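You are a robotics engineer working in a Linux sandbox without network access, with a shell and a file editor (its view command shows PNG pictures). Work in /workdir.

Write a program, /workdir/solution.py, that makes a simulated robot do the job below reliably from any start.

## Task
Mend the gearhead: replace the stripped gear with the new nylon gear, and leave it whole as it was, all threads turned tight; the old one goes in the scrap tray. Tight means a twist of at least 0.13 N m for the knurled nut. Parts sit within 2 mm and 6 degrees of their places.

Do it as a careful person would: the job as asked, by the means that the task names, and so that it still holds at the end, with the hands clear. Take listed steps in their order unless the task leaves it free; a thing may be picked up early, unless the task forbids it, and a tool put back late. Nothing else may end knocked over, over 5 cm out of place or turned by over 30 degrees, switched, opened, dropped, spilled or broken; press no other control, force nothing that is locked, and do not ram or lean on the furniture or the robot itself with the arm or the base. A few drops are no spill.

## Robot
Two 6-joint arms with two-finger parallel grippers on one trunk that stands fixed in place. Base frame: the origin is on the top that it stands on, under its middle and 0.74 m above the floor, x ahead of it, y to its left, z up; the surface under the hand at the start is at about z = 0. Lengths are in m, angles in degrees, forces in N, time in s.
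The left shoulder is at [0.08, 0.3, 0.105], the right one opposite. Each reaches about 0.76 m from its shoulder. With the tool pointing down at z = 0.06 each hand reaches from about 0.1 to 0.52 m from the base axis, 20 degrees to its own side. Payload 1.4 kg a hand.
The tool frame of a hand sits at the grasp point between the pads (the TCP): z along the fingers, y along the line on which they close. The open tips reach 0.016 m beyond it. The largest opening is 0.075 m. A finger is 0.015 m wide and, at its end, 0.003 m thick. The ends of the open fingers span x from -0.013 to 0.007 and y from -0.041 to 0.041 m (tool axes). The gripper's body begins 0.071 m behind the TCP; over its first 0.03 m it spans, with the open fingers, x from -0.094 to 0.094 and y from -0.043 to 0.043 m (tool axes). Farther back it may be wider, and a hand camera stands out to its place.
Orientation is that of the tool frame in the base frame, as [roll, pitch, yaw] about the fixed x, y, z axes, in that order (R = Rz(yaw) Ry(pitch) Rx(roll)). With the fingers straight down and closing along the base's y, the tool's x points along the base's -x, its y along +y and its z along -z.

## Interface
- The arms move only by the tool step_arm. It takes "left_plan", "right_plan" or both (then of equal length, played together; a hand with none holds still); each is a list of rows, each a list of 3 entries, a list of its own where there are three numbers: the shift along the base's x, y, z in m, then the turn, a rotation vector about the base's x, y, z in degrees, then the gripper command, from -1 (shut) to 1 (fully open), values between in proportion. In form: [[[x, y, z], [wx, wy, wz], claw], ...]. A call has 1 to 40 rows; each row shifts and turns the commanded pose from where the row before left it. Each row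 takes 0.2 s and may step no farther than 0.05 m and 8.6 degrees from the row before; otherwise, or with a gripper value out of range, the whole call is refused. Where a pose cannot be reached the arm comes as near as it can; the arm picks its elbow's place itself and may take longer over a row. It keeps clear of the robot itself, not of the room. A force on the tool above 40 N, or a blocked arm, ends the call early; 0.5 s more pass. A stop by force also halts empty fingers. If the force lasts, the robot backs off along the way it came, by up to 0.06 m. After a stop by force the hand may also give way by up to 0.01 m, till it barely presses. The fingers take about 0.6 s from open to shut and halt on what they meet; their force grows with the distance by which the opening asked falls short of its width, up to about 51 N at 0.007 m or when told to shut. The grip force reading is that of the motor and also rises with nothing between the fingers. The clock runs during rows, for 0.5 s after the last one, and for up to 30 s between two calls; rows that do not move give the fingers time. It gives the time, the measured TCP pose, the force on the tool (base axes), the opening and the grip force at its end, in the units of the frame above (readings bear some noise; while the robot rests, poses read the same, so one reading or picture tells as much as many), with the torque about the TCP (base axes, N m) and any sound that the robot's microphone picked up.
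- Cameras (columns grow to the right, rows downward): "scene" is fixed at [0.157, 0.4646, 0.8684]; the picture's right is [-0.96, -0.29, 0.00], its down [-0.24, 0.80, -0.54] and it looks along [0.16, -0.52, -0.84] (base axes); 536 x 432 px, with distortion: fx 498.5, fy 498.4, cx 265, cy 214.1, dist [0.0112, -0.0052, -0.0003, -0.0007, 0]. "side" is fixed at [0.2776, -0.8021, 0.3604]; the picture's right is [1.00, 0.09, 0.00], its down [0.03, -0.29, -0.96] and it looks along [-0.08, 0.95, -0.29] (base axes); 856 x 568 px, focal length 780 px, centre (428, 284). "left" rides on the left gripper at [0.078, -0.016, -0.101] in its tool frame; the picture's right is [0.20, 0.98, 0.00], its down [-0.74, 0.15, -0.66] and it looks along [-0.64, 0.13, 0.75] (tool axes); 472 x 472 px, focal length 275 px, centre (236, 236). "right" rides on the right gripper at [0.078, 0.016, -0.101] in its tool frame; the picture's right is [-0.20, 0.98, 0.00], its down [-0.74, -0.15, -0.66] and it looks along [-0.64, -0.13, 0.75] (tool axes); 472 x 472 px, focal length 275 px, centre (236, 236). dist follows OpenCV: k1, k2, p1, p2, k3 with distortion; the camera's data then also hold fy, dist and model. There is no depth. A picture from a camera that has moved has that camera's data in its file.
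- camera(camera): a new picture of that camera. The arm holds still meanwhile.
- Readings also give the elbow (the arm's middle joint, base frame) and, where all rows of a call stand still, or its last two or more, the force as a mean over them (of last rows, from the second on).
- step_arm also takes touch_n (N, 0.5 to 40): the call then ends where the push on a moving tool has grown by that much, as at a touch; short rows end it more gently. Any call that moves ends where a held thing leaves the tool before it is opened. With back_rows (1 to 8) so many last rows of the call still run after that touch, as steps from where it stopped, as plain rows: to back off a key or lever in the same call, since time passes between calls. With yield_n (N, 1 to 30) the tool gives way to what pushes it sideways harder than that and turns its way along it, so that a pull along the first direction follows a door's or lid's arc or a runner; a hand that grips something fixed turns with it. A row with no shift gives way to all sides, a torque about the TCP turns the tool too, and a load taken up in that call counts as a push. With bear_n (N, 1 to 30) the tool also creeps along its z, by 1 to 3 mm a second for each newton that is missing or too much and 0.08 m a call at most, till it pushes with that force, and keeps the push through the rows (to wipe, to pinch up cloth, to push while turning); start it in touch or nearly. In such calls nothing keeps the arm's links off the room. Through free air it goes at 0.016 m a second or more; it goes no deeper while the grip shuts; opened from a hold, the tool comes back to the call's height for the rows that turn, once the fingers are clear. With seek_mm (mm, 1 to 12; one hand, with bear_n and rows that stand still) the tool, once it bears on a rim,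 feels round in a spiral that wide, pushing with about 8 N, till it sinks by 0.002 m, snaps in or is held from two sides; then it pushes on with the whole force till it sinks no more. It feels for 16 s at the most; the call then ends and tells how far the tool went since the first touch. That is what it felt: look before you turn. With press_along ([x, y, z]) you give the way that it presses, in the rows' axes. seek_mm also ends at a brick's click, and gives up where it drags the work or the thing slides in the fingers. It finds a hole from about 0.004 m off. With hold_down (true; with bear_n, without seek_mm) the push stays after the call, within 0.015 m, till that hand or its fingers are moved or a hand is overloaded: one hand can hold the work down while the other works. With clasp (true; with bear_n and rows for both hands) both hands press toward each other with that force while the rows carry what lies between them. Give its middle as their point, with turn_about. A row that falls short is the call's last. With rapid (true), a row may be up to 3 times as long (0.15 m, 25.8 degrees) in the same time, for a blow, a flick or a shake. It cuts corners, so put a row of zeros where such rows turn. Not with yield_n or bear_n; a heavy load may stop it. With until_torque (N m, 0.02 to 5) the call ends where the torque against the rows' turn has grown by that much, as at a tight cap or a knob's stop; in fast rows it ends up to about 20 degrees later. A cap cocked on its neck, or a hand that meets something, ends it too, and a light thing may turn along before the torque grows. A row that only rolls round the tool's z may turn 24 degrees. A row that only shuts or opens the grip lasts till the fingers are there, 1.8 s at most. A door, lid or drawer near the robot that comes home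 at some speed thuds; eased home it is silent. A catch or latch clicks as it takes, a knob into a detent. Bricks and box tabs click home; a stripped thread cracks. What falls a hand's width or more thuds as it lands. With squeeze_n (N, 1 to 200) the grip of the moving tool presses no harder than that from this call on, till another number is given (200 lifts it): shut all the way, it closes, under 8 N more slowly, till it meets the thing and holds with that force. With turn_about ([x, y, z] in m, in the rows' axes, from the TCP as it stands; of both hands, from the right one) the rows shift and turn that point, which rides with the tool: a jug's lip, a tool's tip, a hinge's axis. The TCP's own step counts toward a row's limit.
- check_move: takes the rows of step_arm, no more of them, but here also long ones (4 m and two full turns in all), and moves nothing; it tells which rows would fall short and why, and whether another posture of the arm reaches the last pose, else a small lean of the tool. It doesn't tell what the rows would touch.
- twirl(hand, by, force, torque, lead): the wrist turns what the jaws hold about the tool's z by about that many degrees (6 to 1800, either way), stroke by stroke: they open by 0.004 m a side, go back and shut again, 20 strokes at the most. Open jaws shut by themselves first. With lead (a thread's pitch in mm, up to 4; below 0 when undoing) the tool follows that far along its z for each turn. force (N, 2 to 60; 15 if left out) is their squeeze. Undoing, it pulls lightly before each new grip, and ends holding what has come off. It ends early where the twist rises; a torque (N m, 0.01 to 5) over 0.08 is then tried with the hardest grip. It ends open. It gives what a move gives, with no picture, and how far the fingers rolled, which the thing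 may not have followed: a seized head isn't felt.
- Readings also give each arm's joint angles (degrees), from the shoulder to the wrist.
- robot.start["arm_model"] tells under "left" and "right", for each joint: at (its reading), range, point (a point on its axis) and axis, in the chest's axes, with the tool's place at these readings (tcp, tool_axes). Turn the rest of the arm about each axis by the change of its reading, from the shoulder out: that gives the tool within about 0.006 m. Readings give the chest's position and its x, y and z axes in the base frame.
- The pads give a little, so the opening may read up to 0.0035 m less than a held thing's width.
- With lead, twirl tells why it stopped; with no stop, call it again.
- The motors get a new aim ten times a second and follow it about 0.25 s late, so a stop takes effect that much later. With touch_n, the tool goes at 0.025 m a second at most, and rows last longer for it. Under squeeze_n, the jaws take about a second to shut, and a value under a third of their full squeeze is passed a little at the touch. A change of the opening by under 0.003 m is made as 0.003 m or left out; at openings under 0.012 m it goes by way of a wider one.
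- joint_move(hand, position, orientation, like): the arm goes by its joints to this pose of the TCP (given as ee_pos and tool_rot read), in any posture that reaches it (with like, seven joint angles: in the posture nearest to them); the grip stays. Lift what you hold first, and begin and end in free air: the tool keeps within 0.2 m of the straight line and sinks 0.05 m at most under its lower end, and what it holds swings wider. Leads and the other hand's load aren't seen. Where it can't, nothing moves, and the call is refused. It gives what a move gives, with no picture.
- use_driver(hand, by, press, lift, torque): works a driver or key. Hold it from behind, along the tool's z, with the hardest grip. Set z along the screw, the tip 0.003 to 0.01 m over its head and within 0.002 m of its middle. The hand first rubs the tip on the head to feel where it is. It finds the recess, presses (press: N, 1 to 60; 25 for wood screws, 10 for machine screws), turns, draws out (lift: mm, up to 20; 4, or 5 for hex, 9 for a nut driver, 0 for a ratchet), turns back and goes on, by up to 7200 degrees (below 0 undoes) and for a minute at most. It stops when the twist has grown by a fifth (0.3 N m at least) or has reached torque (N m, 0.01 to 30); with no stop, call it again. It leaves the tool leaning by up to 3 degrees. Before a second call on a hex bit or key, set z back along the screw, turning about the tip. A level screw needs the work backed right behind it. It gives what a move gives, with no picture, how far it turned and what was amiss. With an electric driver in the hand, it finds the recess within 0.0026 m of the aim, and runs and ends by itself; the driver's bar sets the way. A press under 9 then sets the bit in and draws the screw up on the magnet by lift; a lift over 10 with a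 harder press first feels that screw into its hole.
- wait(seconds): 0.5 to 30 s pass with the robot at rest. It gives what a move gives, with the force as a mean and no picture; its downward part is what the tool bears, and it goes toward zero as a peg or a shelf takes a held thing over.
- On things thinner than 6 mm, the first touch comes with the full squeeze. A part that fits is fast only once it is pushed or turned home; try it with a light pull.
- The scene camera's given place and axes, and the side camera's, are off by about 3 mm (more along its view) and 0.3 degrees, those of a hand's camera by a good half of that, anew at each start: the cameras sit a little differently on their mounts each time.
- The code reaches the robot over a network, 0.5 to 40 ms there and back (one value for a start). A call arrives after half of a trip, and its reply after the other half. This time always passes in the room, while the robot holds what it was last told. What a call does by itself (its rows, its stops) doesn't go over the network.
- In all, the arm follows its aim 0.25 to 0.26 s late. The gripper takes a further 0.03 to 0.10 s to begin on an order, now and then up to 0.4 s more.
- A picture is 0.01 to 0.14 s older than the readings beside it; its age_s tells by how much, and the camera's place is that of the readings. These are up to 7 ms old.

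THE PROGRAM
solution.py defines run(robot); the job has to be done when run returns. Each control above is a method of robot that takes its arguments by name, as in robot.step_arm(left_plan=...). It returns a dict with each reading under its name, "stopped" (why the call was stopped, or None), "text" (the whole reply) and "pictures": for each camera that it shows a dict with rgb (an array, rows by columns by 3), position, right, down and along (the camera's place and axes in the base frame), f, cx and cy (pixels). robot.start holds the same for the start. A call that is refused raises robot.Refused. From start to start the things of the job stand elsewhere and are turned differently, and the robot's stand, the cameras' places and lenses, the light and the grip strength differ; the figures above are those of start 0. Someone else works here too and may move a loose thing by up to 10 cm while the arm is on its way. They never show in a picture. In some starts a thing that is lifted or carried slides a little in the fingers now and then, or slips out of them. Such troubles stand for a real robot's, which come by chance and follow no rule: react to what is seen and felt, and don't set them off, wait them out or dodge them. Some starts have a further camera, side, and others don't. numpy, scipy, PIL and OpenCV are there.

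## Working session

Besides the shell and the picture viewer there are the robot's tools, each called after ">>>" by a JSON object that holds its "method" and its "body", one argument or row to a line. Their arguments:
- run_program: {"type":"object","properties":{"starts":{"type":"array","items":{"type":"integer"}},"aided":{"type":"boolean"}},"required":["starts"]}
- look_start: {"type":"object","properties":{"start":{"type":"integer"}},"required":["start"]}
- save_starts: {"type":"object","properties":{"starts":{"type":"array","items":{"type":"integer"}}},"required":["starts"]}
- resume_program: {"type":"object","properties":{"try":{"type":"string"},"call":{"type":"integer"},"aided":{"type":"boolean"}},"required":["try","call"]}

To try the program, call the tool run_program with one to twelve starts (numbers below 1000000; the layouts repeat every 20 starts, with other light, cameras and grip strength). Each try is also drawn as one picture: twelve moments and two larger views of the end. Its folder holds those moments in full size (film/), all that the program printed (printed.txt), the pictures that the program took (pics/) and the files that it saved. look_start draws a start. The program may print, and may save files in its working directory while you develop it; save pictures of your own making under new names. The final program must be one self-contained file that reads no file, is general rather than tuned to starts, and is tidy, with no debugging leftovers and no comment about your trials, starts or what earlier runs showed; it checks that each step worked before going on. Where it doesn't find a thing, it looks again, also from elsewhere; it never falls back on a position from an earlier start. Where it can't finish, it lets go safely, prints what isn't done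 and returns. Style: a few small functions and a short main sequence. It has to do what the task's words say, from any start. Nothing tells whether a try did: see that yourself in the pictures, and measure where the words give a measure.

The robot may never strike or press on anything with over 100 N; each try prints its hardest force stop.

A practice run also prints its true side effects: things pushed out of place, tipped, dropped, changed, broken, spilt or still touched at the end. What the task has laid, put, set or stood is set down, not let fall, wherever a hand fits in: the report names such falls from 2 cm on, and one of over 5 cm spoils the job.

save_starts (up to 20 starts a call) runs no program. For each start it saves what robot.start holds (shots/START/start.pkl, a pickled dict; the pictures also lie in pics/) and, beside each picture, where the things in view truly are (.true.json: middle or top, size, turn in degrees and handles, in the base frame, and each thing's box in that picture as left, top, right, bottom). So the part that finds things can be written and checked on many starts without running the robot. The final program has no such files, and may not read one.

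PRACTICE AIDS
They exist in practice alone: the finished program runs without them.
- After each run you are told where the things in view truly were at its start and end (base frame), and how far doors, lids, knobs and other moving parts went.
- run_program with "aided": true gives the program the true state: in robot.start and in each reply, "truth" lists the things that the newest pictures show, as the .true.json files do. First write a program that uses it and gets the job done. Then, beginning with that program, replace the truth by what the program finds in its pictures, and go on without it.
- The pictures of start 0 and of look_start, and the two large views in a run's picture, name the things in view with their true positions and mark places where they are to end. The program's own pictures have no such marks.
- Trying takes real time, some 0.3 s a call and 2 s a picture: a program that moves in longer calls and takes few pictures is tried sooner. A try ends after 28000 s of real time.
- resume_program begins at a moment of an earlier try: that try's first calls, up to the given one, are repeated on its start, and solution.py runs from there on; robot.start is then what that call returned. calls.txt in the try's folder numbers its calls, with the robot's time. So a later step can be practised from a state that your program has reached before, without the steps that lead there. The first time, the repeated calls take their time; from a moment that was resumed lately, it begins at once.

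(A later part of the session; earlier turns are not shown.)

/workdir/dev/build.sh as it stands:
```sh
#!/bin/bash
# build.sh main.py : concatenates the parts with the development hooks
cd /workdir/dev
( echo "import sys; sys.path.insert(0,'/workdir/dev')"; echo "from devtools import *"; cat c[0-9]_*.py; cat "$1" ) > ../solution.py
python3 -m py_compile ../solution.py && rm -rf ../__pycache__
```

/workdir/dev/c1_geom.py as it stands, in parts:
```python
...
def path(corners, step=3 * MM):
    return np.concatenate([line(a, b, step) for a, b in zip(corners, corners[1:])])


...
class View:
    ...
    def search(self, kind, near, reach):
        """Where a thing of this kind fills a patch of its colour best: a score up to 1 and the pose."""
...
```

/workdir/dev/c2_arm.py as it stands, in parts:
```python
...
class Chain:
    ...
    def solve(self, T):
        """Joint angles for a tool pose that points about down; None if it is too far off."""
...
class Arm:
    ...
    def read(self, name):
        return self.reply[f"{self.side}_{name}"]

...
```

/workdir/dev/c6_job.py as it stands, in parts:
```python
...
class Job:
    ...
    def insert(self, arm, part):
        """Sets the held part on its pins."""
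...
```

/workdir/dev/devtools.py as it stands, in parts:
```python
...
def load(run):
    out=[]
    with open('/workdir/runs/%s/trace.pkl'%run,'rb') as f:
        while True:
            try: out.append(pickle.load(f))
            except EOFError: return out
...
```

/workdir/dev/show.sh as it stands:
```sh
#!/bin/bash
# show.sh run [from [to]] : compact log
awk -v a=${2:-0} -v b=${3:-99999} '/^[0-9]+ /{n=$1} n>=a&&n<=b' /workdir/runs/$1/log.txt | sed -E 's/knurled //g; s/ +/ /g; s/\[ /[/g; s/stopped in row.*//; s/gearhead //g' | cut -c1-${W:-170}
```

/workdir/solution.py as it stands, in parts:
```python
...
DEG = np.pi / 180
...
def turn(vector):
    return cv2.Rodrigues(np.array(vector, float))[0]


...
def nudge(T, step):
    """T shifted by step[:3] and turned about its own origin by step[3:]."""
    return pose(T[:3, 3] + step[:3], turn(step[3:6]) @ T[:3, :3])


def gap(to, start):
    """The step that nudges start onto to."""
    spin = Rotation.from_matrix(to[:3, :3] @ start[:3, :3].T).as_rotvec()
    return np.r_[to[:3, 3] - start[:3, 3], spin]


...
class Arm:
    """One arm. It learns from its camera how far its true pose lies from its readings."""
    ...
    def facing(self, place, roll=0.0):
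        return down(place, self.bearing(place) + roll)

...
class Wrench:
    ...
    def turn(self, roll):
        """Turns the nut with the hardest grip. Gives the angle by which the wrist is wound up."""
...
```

View /workdir/pics/ends.png

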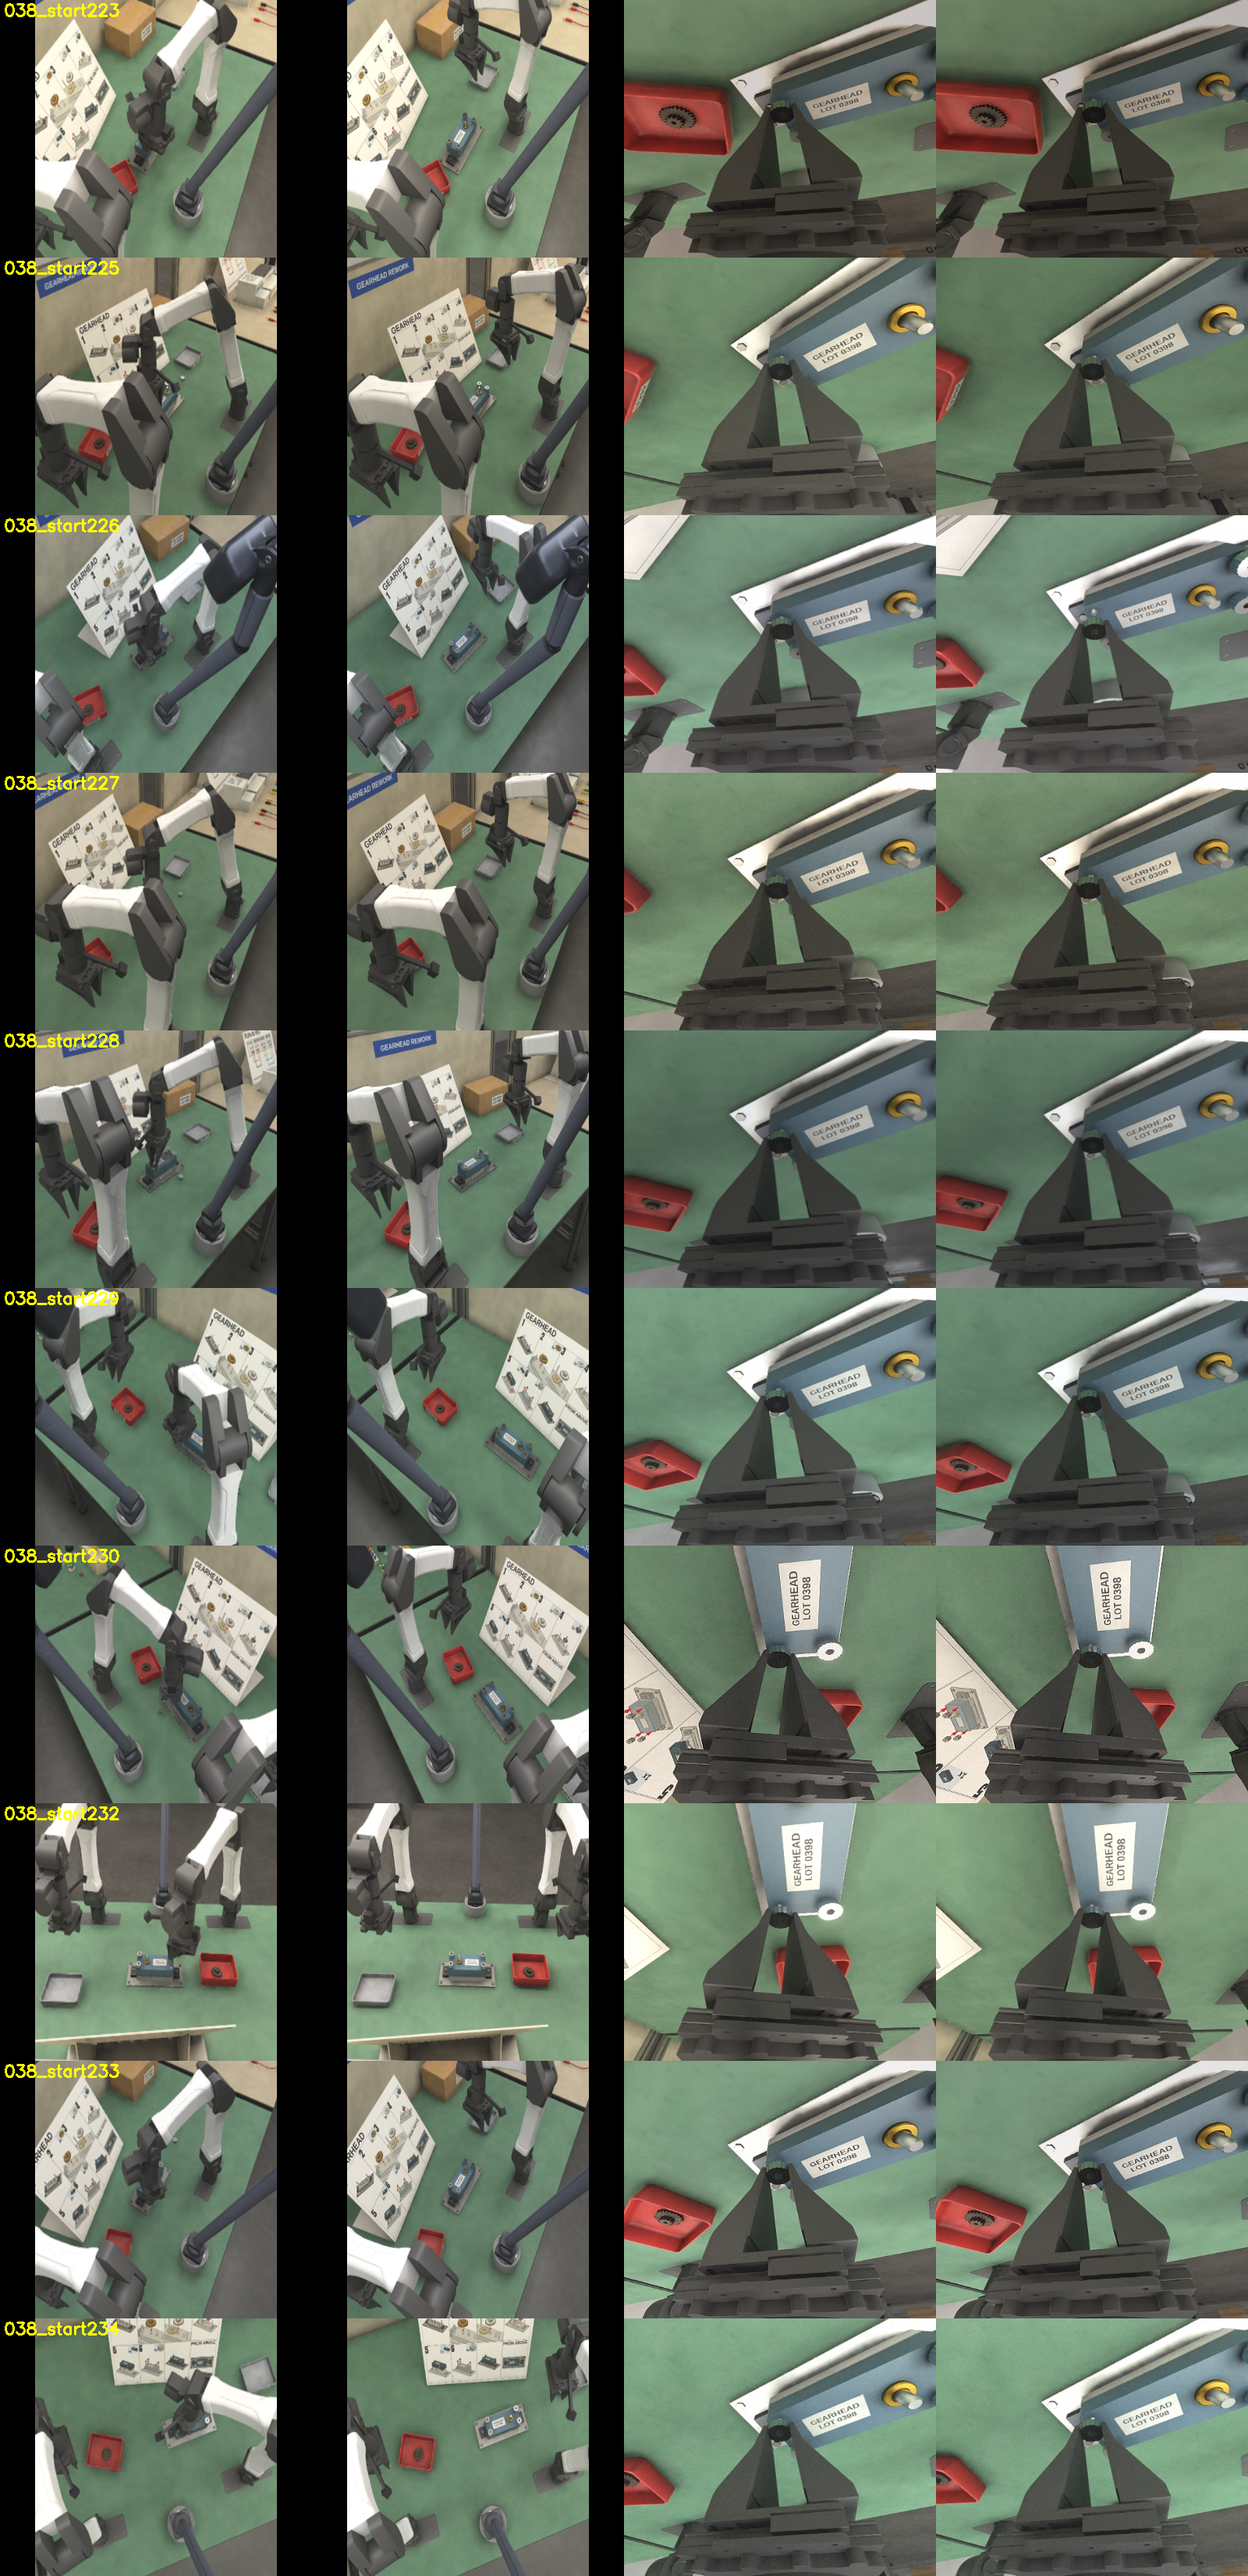

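```bash
cd /workdir; grep -l "check_move" runs/*/solution.py dev/*.py 2>/dev/null | head; grep -h "out of reach" runs/*/log.txt | cut -c1-600 | head -12; bash dev/show.sh 039_start231 280 310 | cut -c1-200 | grep -v "# at" | head -50
```

```text
runs/002_start0/solution.py
444 step r n3 d[ -0.8   0.2 -72.9] w[0.  0.1 0.3] g31.5  -> t560/1361 [ 182.9 -240.    76.1] F [-0.3, 0.4, -0.6] Mz 0.04 o37.6 gf0  right hand out of reach, approached as far as the arm can: row 2 (row 2: the arm would meet the robot's body; short by 0.025 m and 0.0 degrees)
449 step r n3 d[  0.8   1.  -71.4] w[-0.   0.1 -0.1] g31.5  -> t565/1368 [ 184.6 -239.1   74.7] F [0.0, 0.9, -0.9] Mz 0.03 o37.6 gf0  right hand out of reach, approached as far as the arm can: row 2 (row 2: the arm would meet the robot's body; short by 0.022 m and 0.0 degrees)
454 step r n3 d[ -0.4   0.4 -71.7] w[ 0.2 -0.4 -0.1] g31.5  -> t570/1375 [ 183.7 -239.5   74.8] F [-0.2, -1.2, -0.1] Mz 0.02 o37.6 gf0  right hand out of reach, approached as far as the arm can: row 2 (row 2: the arm would meet the robot's body; short by 0.022 m and 0.0 degrees)
459 step r n3 d[ -1.    0.4 -72. ] w[-0.1  0.   0. ] g31.5  -> t576/1382 [ 186.3 -239.3   75.2] F [0.3, 0.3, 0.4] Mz -0.02 o37.6 gf0  right hand out of reach, approached as far as the arm can: row 2 (row 2: the arm would meet the robot's body; short by 0.022 m and 0.0 degrees)
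464 step r n3 d[ -0.    0.7 -70.6] w[ 0.  -0.1  0.2] g31.5  -> t581/1390 [ 183.7 -238.7   74.9] F [1.0, 1.1, 1.6] Mz -0.03 o37.6 gf0  right hand out of reach, approached as far as the arm can: row 2 (row 2: the arm would meet the robot's body; short by 0.022 m and 0.0 degrees)
469 step r n3 d[  0.7   0.2 -71.4] w[ 0.1 -0.2 -0.3] g31.5  -> t586/1397 [ 184.1 -240.2   75.6] F [1.1, 2.1, 1.4] Mz -0.05 o37.6 gf0  right hand out of reach, approached as far as the arm can: row 2 (row 2: the arm would meet the robot's body; short by 0.024 m and 0.0 degrees)
398 step r n8 d[-191.9  185.1    0.7] w[   6.7    5.8 -108.6] g27.5  -> t576/1290 [ 24.7  63.7 127.4] F [-0.1, -4.4, -2.3] Mz 0.02 o27.8 gf0  right hand out of reach, approached as far as the arm can: row 6 (row 6: the arm would meet the robot's body; short by 0.016 m and 7.0 degrees)
401 step r n5 d[-79.7  68.7   1. ] w[  4.8   4.1 -46.8] g27.5  -> t579/1296 [ 24.8  64.3 128.9] F [-0.2, -0.5, 0.5] Mz -0.02 o27.8 gf0  right hand out of reach, approached as far as the arm can: row 3 (row 3: the arm would meet the robot's body; short by 0.035 m and 15.0 degrees)
404 step r n5 d[-79.6  69.5   1.1] w[  4.9   3.9 -46.8] g27.5  -> t582/1302 [ 25.  62. 123.] F [0.2, 0.7, 0.5] Mz -0.01 o27.8 gf0  right hand out of reach, approached as far as the arm can: row 3 (row 3: the arm would meet the robot's body; short by 0.036 m and 15.0 degrees)
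407 step r n5 d[-79.3  71.9   1.1] w[  5.5   3.9 -46.4] g27.5  -> t586/1309 [ 24.9  62.4 126.5] F [-0.1, -0.7, -0.5] Mz -0.02 o27.8 gf0  right hand out of reach, approached as far as the arm can: row 3 (row 3: the arm would meet the robot's body; short by 0.035 m and 15.0 degrees)
410 step r n5 d[-79.3  70.9   1.1] w[  5.2   4.  -46.4] g27.5  -> t589/1315 [ 25.1  63.3 127.1] F [0.6, -1.3, -0.9] Mz 0.0 o27.8 gf0  right hand out of reach, approached as far as the arm can: row 3 (row 3: the arm would meet the robot's body; short by 0.036 m and 15.0 degrees)
413 step r n5 d[-79.2  70.7   1.1] w[  5.1   3.9 -46.4] g27.5  -> t593/1320 [ 25.4  63.4 126.9] F [-0.2, -0.2, 0.5] Mz -0.01 o27.8 gf0  right hand out of reach, approached as far as the arm can: row 3 (row 3: the arm would meet the robot's body; short by 0.036 m and 15.0 degrees)
280 step r n5 d[-1.1 -1.6 0.7] w[2.4 0.4 50.1] g75.0 -> t418/1112 [259.7 -257. 125.2] F [2.0, 0.4, 1.0] Mz -0.04 o75.1 gf0 
281 camera right
 # locate share 0.86 n 180 [-0.3 -0.2 0.2 -0.1 0.8 3.1] 192
282 step r n5 d[-0.3 -2.3 -0.6] w[2.3 0.5 49.9] g75.0 -> t420/1115 [261.6 -257. 124.5] F [2.2, 2.0, 1.3] Mz -0.04 o75.1 gf0 
283 camera right
 # locate share 0.85 n 221 [0.2 0.3 -0. 0.8 -0.4 2.6] 220
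284 step r n5 d[0.1 -2.3 -1.6] w[2.4 0.9 49.9] g75.0 -> t421/1118 [261.1 -258.8 123.2] F [1.1, 0.5, 0.6] Mz -0.04 o75.1 gf0 
285 camera right
 # locate share 0.89 n 332 [0.6 0.5 0. 0.4 -0.9 4.7] 330
 # LIES output gear score 0.34 [251. -244. 3.] tilt 46 views 5
 # pinch 6.91 [258.98 -253.71 27.91] [0.02 0.05 -1. ] 0.04 0.0
286 step r n10 d[0.2 7. 0.8] w[-3. 0.7 -157.8] g58.0 -> t428/1128 [260.3 -253.8 124.4] F [1.9, 0.1, 2.2] Mz 0.06 o58.0 gf0 
287 camera right
 # locate share 0.85 n 101 [0. 0. 0. 0.3 0.1 -0.4] 101
288 step r n2 d[-0.5 0.2 -62.5] w[0.2 -0. -0. ] g58.0 -> t429/1130 [257.4 -253. 63.6] F [0.0, -0.1, 1.4] Mz -0.02 o58.0 gf0 
289 camera right
 # locate share 0.83 n 103 [-0.2 -0.3 0.1 0.1 1.3 -1.1] 103
290 step r n3 d[2.6 -0.2 -32.7] w[-0.1 0.2 -0. ] g58.0 -> t430/1133 [261.6 -253. 32.7] F [-3.1, -0.9, 3.2] Mz 0.04 o58.0 gf0 
291 step r n1 d[-1.3 -0.2 -4.4] w[-0.1 -0. -0. ] g58.0 -> t430/1135 [262. -253.8 32.4] F [1.2, -0.5, 7.9] Mz 0.04 o58.0 gf0 
292 step r n1 d[-1.5 0.3 -4.1] w[-0.1 -0. 0. ] g58.0 -> t431/1137 [261.6 -252.7 32.3] F [0.2, -1.5, 13.6] Mz 0.08 o58.0 gf0 
293 step r n1 d[-1.3 0.1 -4.1] w[-0.1 0.5 -0. ] g58.0 -> t432/1139 [261.5 -253.1 32.2] F [-0.5, -0.7, 14.7] Mz 0.01 o58.0 gf0 
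 # take [-2.09 0.13 -5.35]
 # MISHAP the right hand was stopped on its way
294 step r n1 d[0. 0. 0.] w[0. 0. 0.] g68.0 -> t433/1142 [264.8 -250.6 33.1] F [1.13, -1.11, 15.61] Mz 0.09 o67.9 gf0 
295 step r n5 d[7. 2.3 107.5] w[1.1 -2.2 0. ] g68.0 -> t434/1144 [264.9 -249.3 123.7] F [1.6, -1.4, 2.6] Mz -0.02 o67.9 gf0 
296 step r n5 d[-14. 5.6 1.5] w[-1.2 3.2 56.7] g27.5 -> t437/1148 [250.4 -244.7 124.2] F [-1.4, -0.7, -1.7] Mz -0.02 o28.1 gf0 
297 camera right
 # locate share 0.89 n 247 [0.4 -0.2 -0.1 -0.6 -2.4 -2.8] 249
 # search output gear 0.02 0.64357686
 # output gear share 0.41 n 61 [0.1 -0.1 -0. 0. 0.1 7.6] [252.802 -250.318 -0.003] 123.04337873362431
 # search output gear 0.13 0.8325008
 # output gear share 0.37 n 56 [-0. 0.1 -0. -0.1 0. -1. ] [223.593 -269.281 -0.014] 112.54993115224995
298 step r n7 d[0.8 1.1 -2.4] w[-4.9 -0.6 -94.9] g75.0 -> t439/1152 [254. -243.5 123.1] F [0.9, 0.9, -0.2] Mz 0.04 o74.8 gf0 
299 camera right
 # locate share 0.88 n 141 [-0.2 0.1 -0. 0.1 0.2 1.6] 141
300 step r n5 d[-0.4 0.4 1.7] w[2.6 0.3 49.8] g75.0 -> t441/1155 [247.7 -244.1 123.4] F [2.0, -0.3, 1.4] Mz -0.01 o74.8 gf0 
301 camera right
 # locate share 0.77 n 126 [-0.1 0.3 -0. 0.5 1.4 -0.5] 144
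302 step r n5 d[-0.7 -1.5 0.9] w[2.3 0.4 50. ] g75.0 -> t442/1158 [248.2 -246.7 124.9] F [0.9, 0.0, 0.8] Mz -0.05 o74.8 gf0 
303 camera right
 # locate share 0.92 n 262 [-0.3 0.5 0.2 1.1 -0.1 0.2] 263
304 step r n5 d[-0.3 -2.6 -0.7] w[2.3 0.8 50. ] g75.0 -> t444/1161 [251. -247. 124.2] F [1.1, 0.2, 1.0] Mz -0.04 o74.8 gf0 
305 camera right
 # locate share 0.89 n 232 [0.1 -0.2 0.1 0.4 -0.7 -0.7] 234
306 step r n5 d[0.1 -2. -1.6] w[2.3 1.1 50. ] g75.0 -> t446/1164 [251.8 -249.6 123.1] F [1.1, 1.6, 1.2] Mz -0.05 o74.8 gf0 
307 camera right
 # locate share 0.89 n 338 [0.5 0.6 -0.1 -0.3 0.6 5.8] 334
 # LIES output gear score 0.32 [251. -244. 3.] tilt 46 views 5
 # pinch 11.13 [260.07 -252.67 28.22] [-0.09 -0.05 -0.99] 0.04 0.0
308 step r n11 d[10.9 -3. 1.6] w[-19.1 -1.5 -171.1] g57.7 -> t452/1175 [263.5 -251.9 124.7] F [2.3, -0.5, 0.9] Mz 0.1 o58.0 gf0 
```

```bash
cd /workdir; cat dev/c4_bench.py; python3 - <<'E'
import pickle,numpy as np
np.set_printoptions(precision=3,suppress=True)
s=pickle.load(open('runs/039_start224/cp00.pkl','rb'))['start']
m=s['arm_model']['right']
for k in m: print(k,np.array(m[k]).tolist())
E
```

```text
# ---------------------------------------------------------------- the bench

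CELL = 4 * MM


def hand_points(T, jaws, bearing):
    """Points on the outside of the fingers, the gripper's body, its camera and the wrist."""
    fingers = [(x, side * (jaws / 2 + 0.003 + flare * rise), TIP - rise)
               for rise in np.arange(0, 0.075, 0.008) for side in (-1, 1) for flare in (0, 0.2, 0.4)
               for x in np.linspace(0.007, -0.007 - max(rise, 1.6 * rise - 0.025), 5)]
    body = [(x, y, -0.071 - 0.2 * max(x, 0)) for x in np.arange(-0.1, 0.11, 0.02) for y in (-0.045, 0, 0.045)]
    wrist = apply(level(apply(T, [-0.044, 0, -0.14]), bearing), [(0.11, y, 0) for y in (-0.035, 0, 0.035)])
    return np.vstack([apply(T, fingers + body), wrist])


class Bench:
    """A map of where the mat is bare."""

    def __init__(self):
        self.corner = np.array([-0.1, -0.6])
        self.places = np.stack(np.meshgrid(np.arange(200), np.arange(300), [0]), -1)[:, :, 0] * CELL
        self.places[..., :2] += self.corner
        self.bare = np.zeros(self.places.shape[:2], bool)

    def cells(self, points):
        index = ((points[..., :2] - self.corner) / CELL).round().astype(np.int32)
        return np.clip(index, 0, np.array(self.bare.shape[::-1]) - 1)

    def patch(self, points):
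        return cv2.fillPoly(np.zeros(self.bare.shape, np.uint8), [cv2.convexHull(self.cells(points))], 1) > 0

    def see(self, view):
        """Takes in a picture, and gives the cells where it shows something other than mat."""
        pixels = view.project(self.places)
        other, blocked = sample(view.mask("other"), pixels), sample(view.blocked, pixels)
        shown = (blocked < 0.1) & (np.linalg.norm(self.places - view.pose[:3, 3], axis=2) < 2.2 * view.pose[2, 3])
        self.bare |= shown & (other < 0.5)
        return shown & (other >= 0.5)

    def confine(self, view):
        """A copy of a picture with all masked that is too large for a gear or lies over ground never seen bare."""
        view = view.without([])
        flat = (np.dstack(np.indices(view.blocked.shape)[::-1]) - view.centre) / view.focal
        rays = flat @ view.pose[:3, :2].T + view.pose[:3, 2]
        depth = view.pose[2, 3] / np.maximum(-rays[..., 2:], 1e-3)
        bare = self.read(cv2.erode(np.uint8(self.bare), np.ones((3, 3))), view.pose[:3, 3] + rays * depth)
        large = np.zeros_like(bare)
        for tone in "pale", "dark":
            patches = cv2.erode(np.uint8(view.mask(tone) > view.blocked), np.ones((3, 3)))
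            for outline in cv2.findContours(patches, cv2.RETR_EXTERNAL, cv2.CHAIN_APPROX_NONE)[0]:
                scale = np.median(depth[outline[..., 1], outline[..., 0]]) / view.focal[0]
                if cv2.contourArea(outline) * scale ** 2 > 0.065 ** 2:
                    cv2.fillPoly(large, [outline], 1)
        view.blocked[bare <= cv2.dilate(large, np.ones((5, 5)))] = 1
        return view

    def read(self, layer, points):
        cells = self.cells(points)
        return layer[cells[..., 1], cells[..., 0]]

    def stack(self, hulls):
        return np.max([self.patch(hull) * np.float32(hull[:, 2].max()) for hull in hulls], 0)

    def unknown(self, hulls):
        """The cells that were never seen bare, apart from those at these things."""
        return ~self.bare & (cv2.dilate(self.stack(hulls), np.ones((5, 5))) == 0)

    def heights(self, hulls, skipped, berth=0.0):
        """How high things stand, but for the skipped ones.

        What is not known may rise steeply from its edge, and like a wall from its sides, for as far as berth.
        """
        depth = cv2.distanceTransform(np.uint8(self.unknown(hulls + skipped)), cv2.DIST_L2, 3) * CELL
        depth = np.minimum(cv2.dilate(depth, np.ones((2 * int(berth / CELL) + 1, 1))), 8 * depth)
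        return np.maximum(self.stack(hulls), np.minimum(3 * depth, 0.01 + 2 * depth))

    def room(self, heights, arm, T, jaws, bodies=()):
        """How far the hand at T and the bodies in it stay above what stands round them. The mat may be nearer."""
        heights = cv2.dilate(np.where(heights > 0, heights, np.float32(-0.006)), np.ones((3, 3)))
        points = hand_points(T, jaws, arm.bearing(T[:3, 3]))
        return min([*points[:, 2] - self.read(heights, points),
                    *(body[:, 2].min() - heights[self.patch(body)].max() for body in bodies)])

    def spots(self, heights, kind, yaw, near, margin):
        """Poses in which a thing has bare mat all round it, the nearest first."""
        rim = self.cells(apply(level(np.r_[self.corner + 25 * CELL, 0], yaw), kind.rim[:, 0]))
        taken = cv2.dilate(np.uint8(heights > 0), cv2.fillPoly(np.zeros((51, 51), np.uint8), [rim], 1))
        places = self.places[::2, ::2][cv2.distanceTransform(1 - taken, cv2.DIST_L2, 3)[::2, ::2] * CELL > margin]
        return [level(place, yaw) for place in places[np.argsort(np.linalg.norm(places - near, axis=1))]]


# ---------------------------------------------------------------- parts that have tumbled

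VOXEL = 3 * MM
PITCHES = np.array([-45, 30]) * DEG


class Silhouettes:
    """Finds how a part lies from several pictures; each comes with the evidence of its pixels, from -1 to 1.

    The part lies on the mat or on one of the hulls, never on ground that is not known.
    Only its two widest bodies are drawn, since a polished shaft mirrors what is round it.
    """

    def __init__(self, kind, pictures, bench, hulls, near):
        self.kind, self.pictures, self.bench, self.near = kind, pictures, bench, near * [1, 1, 0]
        self.middle = kind.bodies[0].mean(0)
        self.bodies, self.hull = [body - self.middle for body in kind.bodies[:2]], kind.hull - self.middle
        self.sizes = np.sort(np.ptp(kind.bodies[0], axis=0))
        self.low = cv2.erode(bench.stack(hulls) + bench.unknown(hulls), np.ones((3, 3)))
        self.high = cv2.dilate(bench.stack(hulls), np.ones((3, 3)))
        self.random = np.random.default_rng(0)

    def guesses(self, count=60000):
        """Poses that the pictures leave room for."""
        corner = self.near - [44 * VOXEL, 44 * VOXEL, 0]
        voxels = np.moveaxis(np.indices((89, 89, 36)), 0, 3) * VOXEL + corner
        volume = np.mean([sample(cv2.GaussianBlur(evidence, (0, 0), 1.5), view.project(voxels.reshape(89, -1, 3)))
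                          for view, evidence in self.pictures], 0).reshape(89, 89, 36)
        weight = np.maximum(volume.ravel().astype(float) - 0.3, 1e-6) ** 2
        places = self.random.choice(voxels.reshape(-1, 3), count, p=weight / weight.sum())
        axes = Rotation.from_quat(self.random.normal(size=(count, 4))).as_matrix()
        if not self.kind.round:
            axes[axes[:, 2, 2] < 0, :, 1:] *= -1
        shares = [0.85] if self.kind.round else [0.85, 0.4]
        inner = np.vstack([share * body for body in self.bodies for share in shares])
        index = ((places[:, None] + inner @ axes.transpose(0, 2, 1) - corner) / VOXEL).round().astype(int)
        filled = volume[tuple(np.clip(index, 0, [88, 88, 35]).transpose(2, 0, 1))].mean(1)
        sunk = np.maximum(-(places[:, 2] + (axes[:, 2] @ self.hull.T).min(1)) - VOXEL, 0)
        return [pose(places[k], axes[k]) for k in np.argsort(50 * sunk - filled)[:200]]

    def score(self, T):
        """The evidence inside the part's outline, less a fine for a pose in which it could not lie."""
        area = 0
        for view, evidence in self.pictures:
            inside = np.zeros(evidence.shape, np.uint8)
            for body in self.bodies:
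                cv2.fillConvexPoly(inside, cv2.convexHull(np.int32(view.project(apply(T, body)) * 8)), 1, shift=3)
            area += evidence[inside > 0].sum() * (0.85 * norm(self.near - view.pose[:3, 3]) / view.focal[0]) ** 2
        points = apply(T, self.hull)
        low, high = self.bench.read(self.low, points), self.bench.read(self.high, points)
        fine = max((low - points[:, 2]).max() - 0.003, (points[:, 2] - high).min() - 0.02, 0) / self.sizes[2]
        if not high.any():
            tilt = np.arccos(T[2, 2].clip(-1, 1))
            fine += abs(points[:, 2].min()) / self.sizes[2] + 0.5 * np.abs(tilt - self.kind.rests).min()
        return area / (self.sizes[1:].prod() * len(self.pictures)) - fine

    def climb(self, T):
        best, stride = (self.score(T), T), np.repeat([0.12 * self.sizes[2], 0.3], 3)
        for scale in np.geomspace(1, 0.06, 350):
            step = self.random.normal(size=6) * stride * self.random.integers(2, size=6)
            T = nudge(best[1], scale * step)
            best = max(best, (self.score(T), T), key=first)
        return best

    def find(self):
        """The score and the pose that explain the pictures best."""
        score, T = max(map(self.climb, sorted(self.guesses(), key=self.score)[-8:]), key=first)
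        return score, T @ pose(-self.middle)


def pinches(kind, T, body):
    """Ways to take a body of a part that lies at T between the fingertips; a box may also go by opposite edges.

    Each is the tool's pose, the width, and the frame in the part that the hand can then bring level onto the mat.
    """
    axis, step, slant = ([0, 0, 1], 4 * MM, 0) if kind.round else ([0, 1, 0], 10 * MM, 46 * DEG)
    places = body.mean(0) + np.outer(steps(0.35 * np.ptp(body @ axis), step), axis)
    for place, grip, slant in itertools.product(places, kind.grips, steps(slant, 15 * DEG)):
        middle = level(place, grip) @ pose(axes=turn([slant, 0, 0]))
        depth, width = 0.0035 + 0.02 * abs(np.sin(slant)), np.ptp(body @ middle[:3, 1])
        for pitch in np.arange(-180, 180, 7.5) * DEG:
            tool = middle @ pose(axes=turn([0, np.pi + pitch, 0])) @ pose([0, 0, depth - TIP])
            if (T @ tool)[2, 2] < -0.7 and abs((T @ tool)[2, 1]) < 0.26:
                rest = middle @ pose(axes=turn([0, pitch - np.clip(pitch, *PITCHES), 0])) @ spun(-grip)
                hull, hand = apply(inverse(rest), kind.hull), hand_points(inverse(rest) @ tool, 0, 0)
                lowest = min(hull[:, 2].min(), hand[:, 2].min() - 0.004)
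                yield T @ tool, width, rest @ pose([*hull.mean(0)[:2], lowest])
at [0.4, 26.59, 0.0, 73.1, 82.34, 89.74, 0.49]
range [[-148.0, 173.0], [-88.0, 118.0], [0.0, 0.0], [2.0, 175.0], [-88.0, 88.0], [2.0, 178.0], [-118.0, 118.0]]
point [[0.06, -0.3, -0.0409], [0.08, -0.2998, 0.0], [0.08, -0.2998, 0.0], [0.1982, -0.299, 0.2361], [0.4498, -0.2972, 0.254], [0.4866, -0.297, 0.1786], [0.4459, -0.2971, 0.1448]]
axis [[0.0, 0.0, 1.0], [-0.0071, 1.0, 0.0], [0.0, 0.0, 0.0], [-0.0071, 1.0, 0.0], [-0.0071, 1.0, 0.0], [-0.9993, -0.0071, 0.0354], [-0.0355, 0.0043, -0.9994]]
slides [False, False, False, False, False, False, False]
tcp [0.3973, -0.2965, 0.0154]
tool_axes [[-0.9994, 0.0014, 0.0355], [0.0016, 1.0, 0.0043], [-0.0355, 0.0043, -0.9994]]
```

```bash
cd /workdir; grep -n -i "check_move" -A6 runs/002_start0/solution.py | head -30; grep -i -m5 -A3 "check\|short" runs/002_start0/printed.txt | cut -c1-500 | head -30
cat > dev/m5.py <<'E'


def run(robot):
    import time, pickle
    arm = Arm(robot, "right"); out = []
    def ask(tag, poses):
        rows, last = [], arm.aim
        for T in poses:
            g, last = gap(T, last), T
            rows.append([g[:3].tolist(), (g[3:] / DEG).tolist(), 0.0])
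        t = time.time()
        try: r = robot.check_move(right_plan=rows)
        except robot.Refused as e: r = dict(text='REFUSED %s' % e)
        out.append((tag, poses, {k: v for k, v in r.items() if k != 'pictures'}))
        print(tag, '%.2f' % (time.time() - t), {k: v for k, v in r.items() if k not in ('text', 'pictures')} if len(out) < 4 else '', r['text'][:330].replace('\n', ' | '))
    def tool(r, bearing, z, roll, lean):
        place = arm.foot * [1, 1, 0] + [r * np.cos(bearing), r * np.sin(bearing), z]
        axis = turn([0, 0, bearing]) @ [0, 1, 0]
        return nudge(arm.facing(place, roll), np.r_[0, 0, 0, axis * lean])
    for z in (0.023, 0.06, 0.125):
        for lean in (0, 15, 30):
            for roll in (0, 45, 90, -45, -90):
                ask(('foot', z, lean, roll), [tool(r, 15 * DEG, z, roll * DEG, lean * DEG) for r in np.arange(0.2, 0.055, -0.01)])
    for z in (0.023, 0.125):
        for y in (-0.06, 0, 0.05):
            for roll in (0, 50, 100, -50, -100):
                ask(('trunk', z, y, roll), [arm.facing(np.array([x, y, z]), roll * DEG) for x in np.arange(0.2, 0.015, -0.01)])
    pickle.dump(out, open('asks.pkl', 'wb'))
E
bash dev/build.sh m5.py
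```

```text
23:    r = robot.check_move(right_plan=[[[0.0, 0.4, 0], [0, 0, 0], 1]])
24-    print(r)
25-    r = robot.step_arm(right_plan=[[[0.0, 0, 0], [0, 0, 0], -1]] * 4)
26-    print(r['text'])
27-    r = robot.camera(camera='right')
28-    r = robot.camera(camera='side')
29-    r = robot.wait(seconds=1)
right hand out of reach, approached as far as the arm can: row 3 (row 3: joint 4 at its end (1 is at the shoulder); short by 0.01 m and 0.0 degrees)
right joints allow a turn about the tool's z of: [120.0, -120.0]
chest position: [-0.0001, -0.0001, 0.1051]
chest axes: [[1.0, 0.0, 0.0], [0.0, 1.0, 0.0], [0.0, 0.0, 1.0]]
--
{'stopped': None, 'text': 'right hand would fall short: row 1 (row 1: joint 4 at its end (1 is at the shoulder); short by 0.211 m and 0.0 degrees; no clear posture reaches the last pose from here; it does with the tool turned by [30.0, 0.0, -1.0] degrees about the base axes)', 'right hand would fall short': 'row 1 (row 1: joint 4 at its end (1 is at the shoulder); short by 0.211 m and 0.0 degrees; no clear posture reaches the last pose from here; it does with the tool turned by [30.0, 0.0, -1.0]
clock: 4.0
left_ee_pos: [0.3974, 0.2962, 0.121]
left_tool_rot: [-179.7, -1.1, -179.9]
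```

>>> {"method": "run_program", "body": {
  "starts": [224],
  "aided": true
}}

```text
start 224: the program ran to its end; ended at 1 s after 75 calls; force stops 0; side effects: none; picture: runs/040_start224/film.png
truly, at the start (base frame, m): gearhead cover middle [0.27, 0.02, 0.041], turned -90.0 degrees; new nylon gear middle [0.093, 0.002, 0.008], turned 99.0 degrees; output gear middle [0.27, -0.01, 0.051], turned -90.0 degrees; knurled nut middle [0.25, 0.079, 0.06], turned -90.0 degrees; knurled nut middle [0.29, 0.079, 0.06], turned -90.0 degrees; knurled nut middle [0.25, -0.039, 0.06], turned -90.0 degrees; knurled nut middle [0.289, -0.039, 0.06], turned -90.0 degrees; scrap top [0.38, 0.342, 0.004], turned -61.0 degrees; scrap tray middle [0.38, 0.342, 0.018], turned -61.0 degrees; parts tray middle [0.34, -0.31, 0.01], turned -90.0 degrees; taped stock carton middle [0.645, -0.43, 0.055], turned -94.0 degrees; gearhead leaflet middle [0.573, -0.016, 0.133], turned -79.0 degrees
truly, at the end (base frame, m): gearhead cover middle [0.27, 0.02, 0.041], turned -90.0 degrees; new nylon gear middle [0.093, 0.002, 0.008], turned 99.0 degrees; output gear middle [0.27, -0.01, 0.051], turned -90.0 degrees; knurled nut middle [0.25, 0.079, 0.06], turned -90.0 degrees; knurled nut middle [0.29, 0.079, 0.06], turned -90.0 degrees; knurled nut middle [0.25, -0.039, 0.06], turned -90.0 degrees; knurled nut middle [0.289, -0.039, 0.06], turned -90.0 degrees; scrap top [0.38, 0.342, 0.004], turned -61.0 degrees; scrap tray middle [0.38, 0.342, 0.018], turned -61.0 degrees; parts tray middle [0.34, -0.31, 0.01], turned -90.0 degrees; taped stock carton middle [0.645, -0.43, 0.055], turned -94.0 degrees; gearhead leaflet middle [0.573, -0.016, 0.133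], turned -79.0 degrees
 posture reaches the last pose from here; it does with the tool turned by [14.0, 5.0, 0.0] degrees about the base axes)
('trunk', 0.125, -0.06, -50) 0.34  right hand would fall short: row 19 (row 19: the arm would meet the robot's body; short by 0.009 m and 2.0 degrees; no clear posture reaches the last pose from here; it does with the tool turned by [-1.0, 15.0, 0.0] degrees about the base axes)
('trunk', 0.125, -0.06, -100) 0.41  right hand would fall short: row 16, 17, 18, 19 (row 16: the arm would meet the robot's body; short by 0.006 m and 1.0 degrees; another posture of the arm reaches the last pose)
('trunk', 0.125, 0, 0) 0.48  right hand would fall short: row 16, 17, 18, 19 (row 16: the arm would meet the robot's body; short by 0.007 m and 1.0 degrees; no clear posture reaches the last pose from here)
('trunk', 0.125, 0, 50) 0.60  right hand would fall short: row 13, 14, 15, 16, 17, 18, 19 (row 13: the arm would meet the robot's body; short by 0.009 m and 2.0 degrees; no clear posture reaches the last pose from here)
('trunk', 0.125, 0, 100) 0.56  right hand would fall short: row 14, 15, 16, 17, 18, 19 (row 14: the arm would meet the robot's body; short by 0.009 m and 2.0 degrees; no clear posture reaches the last pose from here; it does with the tool turned by [-9.0, 29.0, 0.0] degrees about the base axes)
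('trunk', 0.125, 0, -50) 0.22  every row is in reach
('trunk', 0.125, 0, -100) 0.29  right hand would fall short: row 17, 18, 19 (row 17: the arm would meet the robot's body; short by 0.006 m and 1.0 degrees; no clear posture reaches the last pose from here; it does with the tool turned by [-10.0, 11.0, 0.0] degrees about the base axes)
('trunk', 0.125, 0.05, 0) 0.23  every row is in reach
('trunk', 0.125, 0.05, 50) 0.52  right hand would fall short: row 18, 19 (row 18: the arm would meet the robot's body; short by 0.011 m and 2.0 degrees; no clear posture reaches the last pose from here)
('trunk', 0.125, 0.05, 100) 0.57  right hand would fall short: row 14, 15, 16, 17, 18, 19 (row 14: the arm would meet the robot's body; short by 0.01 m and 2.0 degrees; no clear posture reaches the last pose from here)
('trunk', 0.125, 0.05, -50) 0.42  right hand would fall short: row 16, 17, 18, 19 (row 16: the arm would meet the robot's body; short by 0.012 m and 2.0 degrees; no clear posture reaches the last pose from here; it does with the tool turned by [-1.0, 30.0, 0.0] degrees about the base axes)
('trunk', 0.125, 0.05, -100) 0.33  every row is in reach
```

```bash
cd /workdir; python3 - <<'E'
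import pickle,re,numpy as np,sys
sys.path.insert(0,'dev')
ns={}; exec(''.join(open('dev/'+f).read() for f in ('c0_head.txt','c1_geom.py','c2_arm.py')),ns)
st=pickle.load(open('runs/039_start224/cp00.pkl','rb'))['start']; ch=ns['Chain'](st,'right')
for tag,poses,r in pickle.load(open('runs/040_start224/asks.pkl','rb')):
    t=r['text']; m=re.search(r'\(row (\d+): ([^;]*);',t)
    if not m: print(tag,'all ok'); continue
    k=int(m.group(1))-1; T=poses[k]; a=ch.solve(T)
    v=np.hypot(T[0,3]-.06,T[1,3]+.3) if tag[0]=='foot' else T[0,3]
    print(tag,'first short at %.3f'%v,m.group(2)[:34],None if a is None else np.degrees(a).round().astype(int), re.search(r'row ([\d, ]+)\(',t).group(1)[-12:])
E
```

```text
('foot', 0.023, 0, 0) first short at 0.160 the arm would meet the robot's bod [ 15 -10 138  53  90   0]  13, 14, 15 
('foot', 0.023, 0, 45) first short at 0.120 the arm would meet the robot's bod [ 27 -23 146  57  90 -33]  13, 14, 15 
('foot', 0.023, 0, 90) first short at 0.120 the arm would meet the robot's bod [ 35 -31 150  60  90 -70]  13, 14, 15 
('foot', 0.023, 0, -45) first short at 0.090 the arm would meet the robot's bod [  1 -32 151  61  90  31]  13, 14, 15 
('foot', 0.023, 0, -90) first short at 0.120 the arm would meet the robot's bod [ -5 -31 150  60  90  70]  13, 14, 15 
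('foot', 0.023, 15, 0) first short at 0.130 the arm would meet the robot's bod [ 15  -1 134  61  90   0]  13, 14, 15 
('foot', 0.023, 15, 45) first short at 0.090 the arm would meet the robot's bod [ 26 -13 144  64  87 -35]  13, 14, 15 
('foot', 0.023, 15, 90) first short at 0.110 the arm would meet the robot's bod [ 31 -16 144  66  86 -74]  13, 14, 15 
('foot', 0.023, 15, -45) first short at 0.070 the arm would meet the robot's bod [  3 -18 147  65  93  33] 14, 15 
('foot', 0.023, 15, -90) first short at 0.110 the arm would meet the robot's bod [ -1 -16 144  66  94  74]  13, 14, 15 
('foot', 0.023, 30, 0) first short at 0.090 the arm would meet the robot's bod [ 15   7 136  67  90   0]  13, 14, 15 
('foot', 0.023, 30, 45) first short at 0.070 the arm would meet the robot's bod [ 25   0 141  68  85 -36] 14, 15 
('foot', 0.023, 30, 90) first short at 0.090 the arm would meet the robot's bod [ 29  -4 140  73  83 -78]  13, 14, 15 
('foot', 0.023, 30, -45) first short at 0.060 the arm would meet the robot's bod [  5  -2 144  68  95  36] 15 
('foot', 0.023, 30, -90) first short at 0.090 the arm would meet the robot's bod [  1  -4 140  73  97  78]  13, 14, 15 
('foot', 0.06, 0, 0) first short at 0.140 the arm would meet the robot's bod [ 15 -18 135  63  90   0]  13, 14, 15 
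('foot', 0.06, 0, 45) first short at 0.100 the arm would meet the robot's bod [ 28 -31 142  69  90 -32]  13, 14, 15 
('foot', 0.06, 0, 90) first short at 0.120 the arm would meet the robot's bod [ 35 -33 143  70  90 -70]  13, 14, 15 
('foot', 0.06, 0, -45) first short at 0.090 the arm would meet the robot's bod [  1 -34 143  71  90  31]  13, 14, 15 
('foot', 0.06, 0, -90) first short at 0.120 the arm would meet the robot's bod [ -5 -33 143  70  90  70]  13, 14, 15 
('foot', 0.06, 15, 0) first short at 0.100 the arm would meet the robot's bod [ 15 -12 135  72  90   0]  13, 14, 15 
('foot', 0.06, 15, 45) first short at 0.080 the arm would meet the robot's bod [ 26 -19 139  75  87 -34] 13, 14, 15 
('foot', 0.06, 15, 90) first short at 0.100 the arm would meet the robot's bod [ 32 -22 139  77  86 -73]  13, 14, 15 
('foot', 0.06, 15, -45) first short at 0.080 the arm would meet the robot's bod [  4 -19 139  75  93  34] 13, 14, 15 
('foot', 0.06, 15, -90) first short at 0.100 the arm would meet the robot's bod [ -2 -22 139  77  94  73]  13, 14, 15 
('foot', 0.06, 30, 0) first short at 0.080 the arm would meet the robot's bod [ 15   0 133  77  90   0] 13, 14, 15 
('foot', 0.06, 30, 45) first short at 0.080 the arm would meet the robot's bod [ 24  -3 134  79  85 -37] 13, 14, 15 
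('foot', 0.06, 30, 90) first short at 0.090 the arm would meet the robot's bod [ 29  -8 135  83  83 -78]  13, 14, 15 
('foot', 0.06, 30, -45) first short at 0.080 the arm would meet the robot's bod [  6  -3 134  79  95  37] 13, 14, 15 
('foot', 0.06, 30, -90) first short at 0.090 the arm would meet the robot's bod [  1  -8 135  83  97  78]  13, 14, 15 
('foot', 0.125, 0, 0) first short at 0.070 the arm would meet the robot's bod [ 15 -36 129  87  90   0] 14, 15 
('foot', 0.125, 0, 45) first short at 0.090 the arm would meet the robot's bod [ 29 -33 128  85  90 -31]  13, 14, 15 
('foot', 0.125, 0, 90) first short at 0.100 the arm would meet the robot's bod [ 39 -37 129  87  90 -66]  13, 14, 15 
('foot', 0.125, 0, -45) first short at 0.090 the arm would meet the robot's bod [  1 -33 128  85  90  31]  13, 14, 15 
('foot', 0.125, 0, -90) first short at 0.100 the arm would meet the robot's bod [ -9 -37 129  87  90  66]  13, 14, 15 
('foot', 0.125, 15, 0) first short at 0.090 joint 4 at its end (1 is at the sh [ 15 -17 123  89  90   0]  13, 14, 15 
('foot', 0.125, 15, 45) first short at 0.110 joint 4 at its end (1 is at the sh [ 25 -15 121  89  88 -36]  13, 14, 15 
('foot', 0.125, 15, 90) first short at 0.190 joint 4 at its end (1 is at the sh [ 26  -3 110  88  87 -80]  13, 14, 15 
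('foot', 0.125, 15, -45) first short at 0.110 joint 4 at its end (1 is at the sh [  5 -15 121  88  92  36]  13, 14, 15 
('foot', 0.125, 15, -90) first short at 0.180 joint 4 at its end (1 is at the sh [  4  -6 112  89  93  79]  13, 14, 15 
('foot', 0.125, 30, 0) first short at 0.200 joint 4 at its end (1 is at the sh [15 20 94 97 90  0]  13, 14, 15 
('foot', 0.125, 30, 45) first short at 0.200 joint 4 at its end (1 is at the sh [ 21  17  95  97  87 -40]  13, 14, 15 
('foot', 0.125, 30, 90) first short at 0.200 joint 4 at its end (1 is at the sh [ 24  12  99  99  86 -82]  13, 14, 15 
('foot', 0.125, 30, -45) first short at 0.200 joint 4 at its end (1 is at the sh [ 9 17 95 97 93 40]  13, 14, 15 
('foot', 0.125, 30, -90) first short at 0.200 joint 4 at its end (1 is at the sh [ 6 12 99 99 94 82]  13, 14, 15 
('trunk', 0.023, -0.06, 0) first short at 0.090 the arm would meet the robot's bod [ 83   8 120  52  90   0]  17, 18, 19 
('trunk', 0.023, -0.06, 50) first short at 0.120 the arm would meet the robot's bod [ 83   6 122  52  90 -43]  17, 18, 19 
('trunk', 0.023, -0.06, 100) first short at 0.120 the arm would meet the robot's bod [ 86  -1 130  51  90 -90]  17, 18, 19 
('trunk', 0.023, -0.06, -50) first short at 0.070 the arm would meet the robot's bod [ 80   5 124  52  90  43]  17, 18, 19 
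('trunk', 0.023, -0.06, -100) first short at 0.080 the arm would meet the robot's bod [ 75  -3 131  52  90  89]  17, 18, 19 
('trunk', 0.023, 0, 0) first short at 0.100 the arm would meet the robot's bod [ 82  20 104  55  90   0]  17, 18, 19 
('trunk', 0.023, 0, 50) first short at 0.120 the arm would meet the robot's bod [ 84  18 107  55  90 -44]  17, 18, 19 
('trunk', 0.023, 0, 100) first short at 0.120 the arm would meet the robot's bod [ 87  11 116  53  90 -92]  17, 18, 19 
('trunk', 0.023, 0, -50) first short at 0.070 the arm would meet the robot's bod [ 82  17 109  54  90  44]  17, 18, 19 
('trunk', 0.023, 0, -100) first short at 0.060 the arm would meet the robot's bod [ 82  10 118  52  90  92]  17, 18, 19 
('trunk', 0.023, 0.05, 0) first short at 0.070 the arm would meet the robot's bod [88 30 90 60 90  0]  17, 18, 19 
('trunk', 0.023, 0.05, 50) first short at 0.090 the arm would meet the robot's bod [ 90  27  94  59  90 -45]  17, 18, 19 
('trunk', 0.023, 0.05, 100) first short at 0.120 the arm would meet the robot's bod [ 87  21 103  56  90 -93]  17, 18, 19 
('trunk', 0.023, 0.05, -50) first short at 0.090 the arm would meet the robot's bod [80 27 94 59 90 45]  17, 18, 19 
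('trunk', 0.023, 0.05, -100) first short at 0.060 the arm would meet the robot's bod [ 83  20 105  55  90  93]  17, 18, 19 
('trunk', 0.125, -0.06, 0) first short at 0.050 the arm would meet the robot's bod [ 92   3 102  75  90   0]  17, 18, 19 
('trunk', 0.125, -0.06, 50) first short at 0.060 the arm would meet the robot's bod [ 97   0 105  75  90 -43]  17, 18, 19 
('trunk', 0.125, -0.06, 100) first short at 0.080 the arm would meet the robot's bod [ 96  -8 112  76  90 -89]  17, 18, 19 
('trunk', 0.125, -0.06, -50) first short at 0.020 the arm would meet the robot's bod [ 92   0 104  75  90  43] 19 
('trunk', 0.125, -0.06, -100) first short at 0.050 the arm would meet the robot's bod [ 82  -8 112  76  90  89]  17, 18, 19 
('trunk', 0.125, 0, 0) first short at 0.050 the arm would meet the robot's bod [92 16 87 78 90  0]  17, 18, 19 
('trunk', 0.125, 0, 50) first short at 0.080 the arm would meet the robot's bod [ 92  13  90  77  90 -44]  17, 18, 19 
('trunk', 0.125, 0, 100) first short at 0.070 the arm would meet the robot's bod [ 97   5  99  76  90 -92]  17, 18, 19 
('trunk', 0.125, 0, -50) all ok
('trunk', 0.125, 0, -100) first short at 0.040 the arm would meet the robot's bod [85  5 99 76 90 92] 17, 18, 19 
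('trunk', 0.125, 0.05, 0) all ok
('trunk', 0.125, 0.05, 50) first short at 0.030 the arm would meet the robot's bod [100  24  75  81  90 -45] 18, 19 
('trunk', 0.125, 0.05, 100) first short at 0.070 the arm would meet the robot's bod [ 96  16  86  78  90 -93]  17, 18, 19 
('trunk', 0.125, 0.05, -50) first short at 0.050 the arm would meet the robot's bod [87 24 75 81 90 45]  17, 18, 19 
('trunk', 0.125, 0.05, -100) all ok
```

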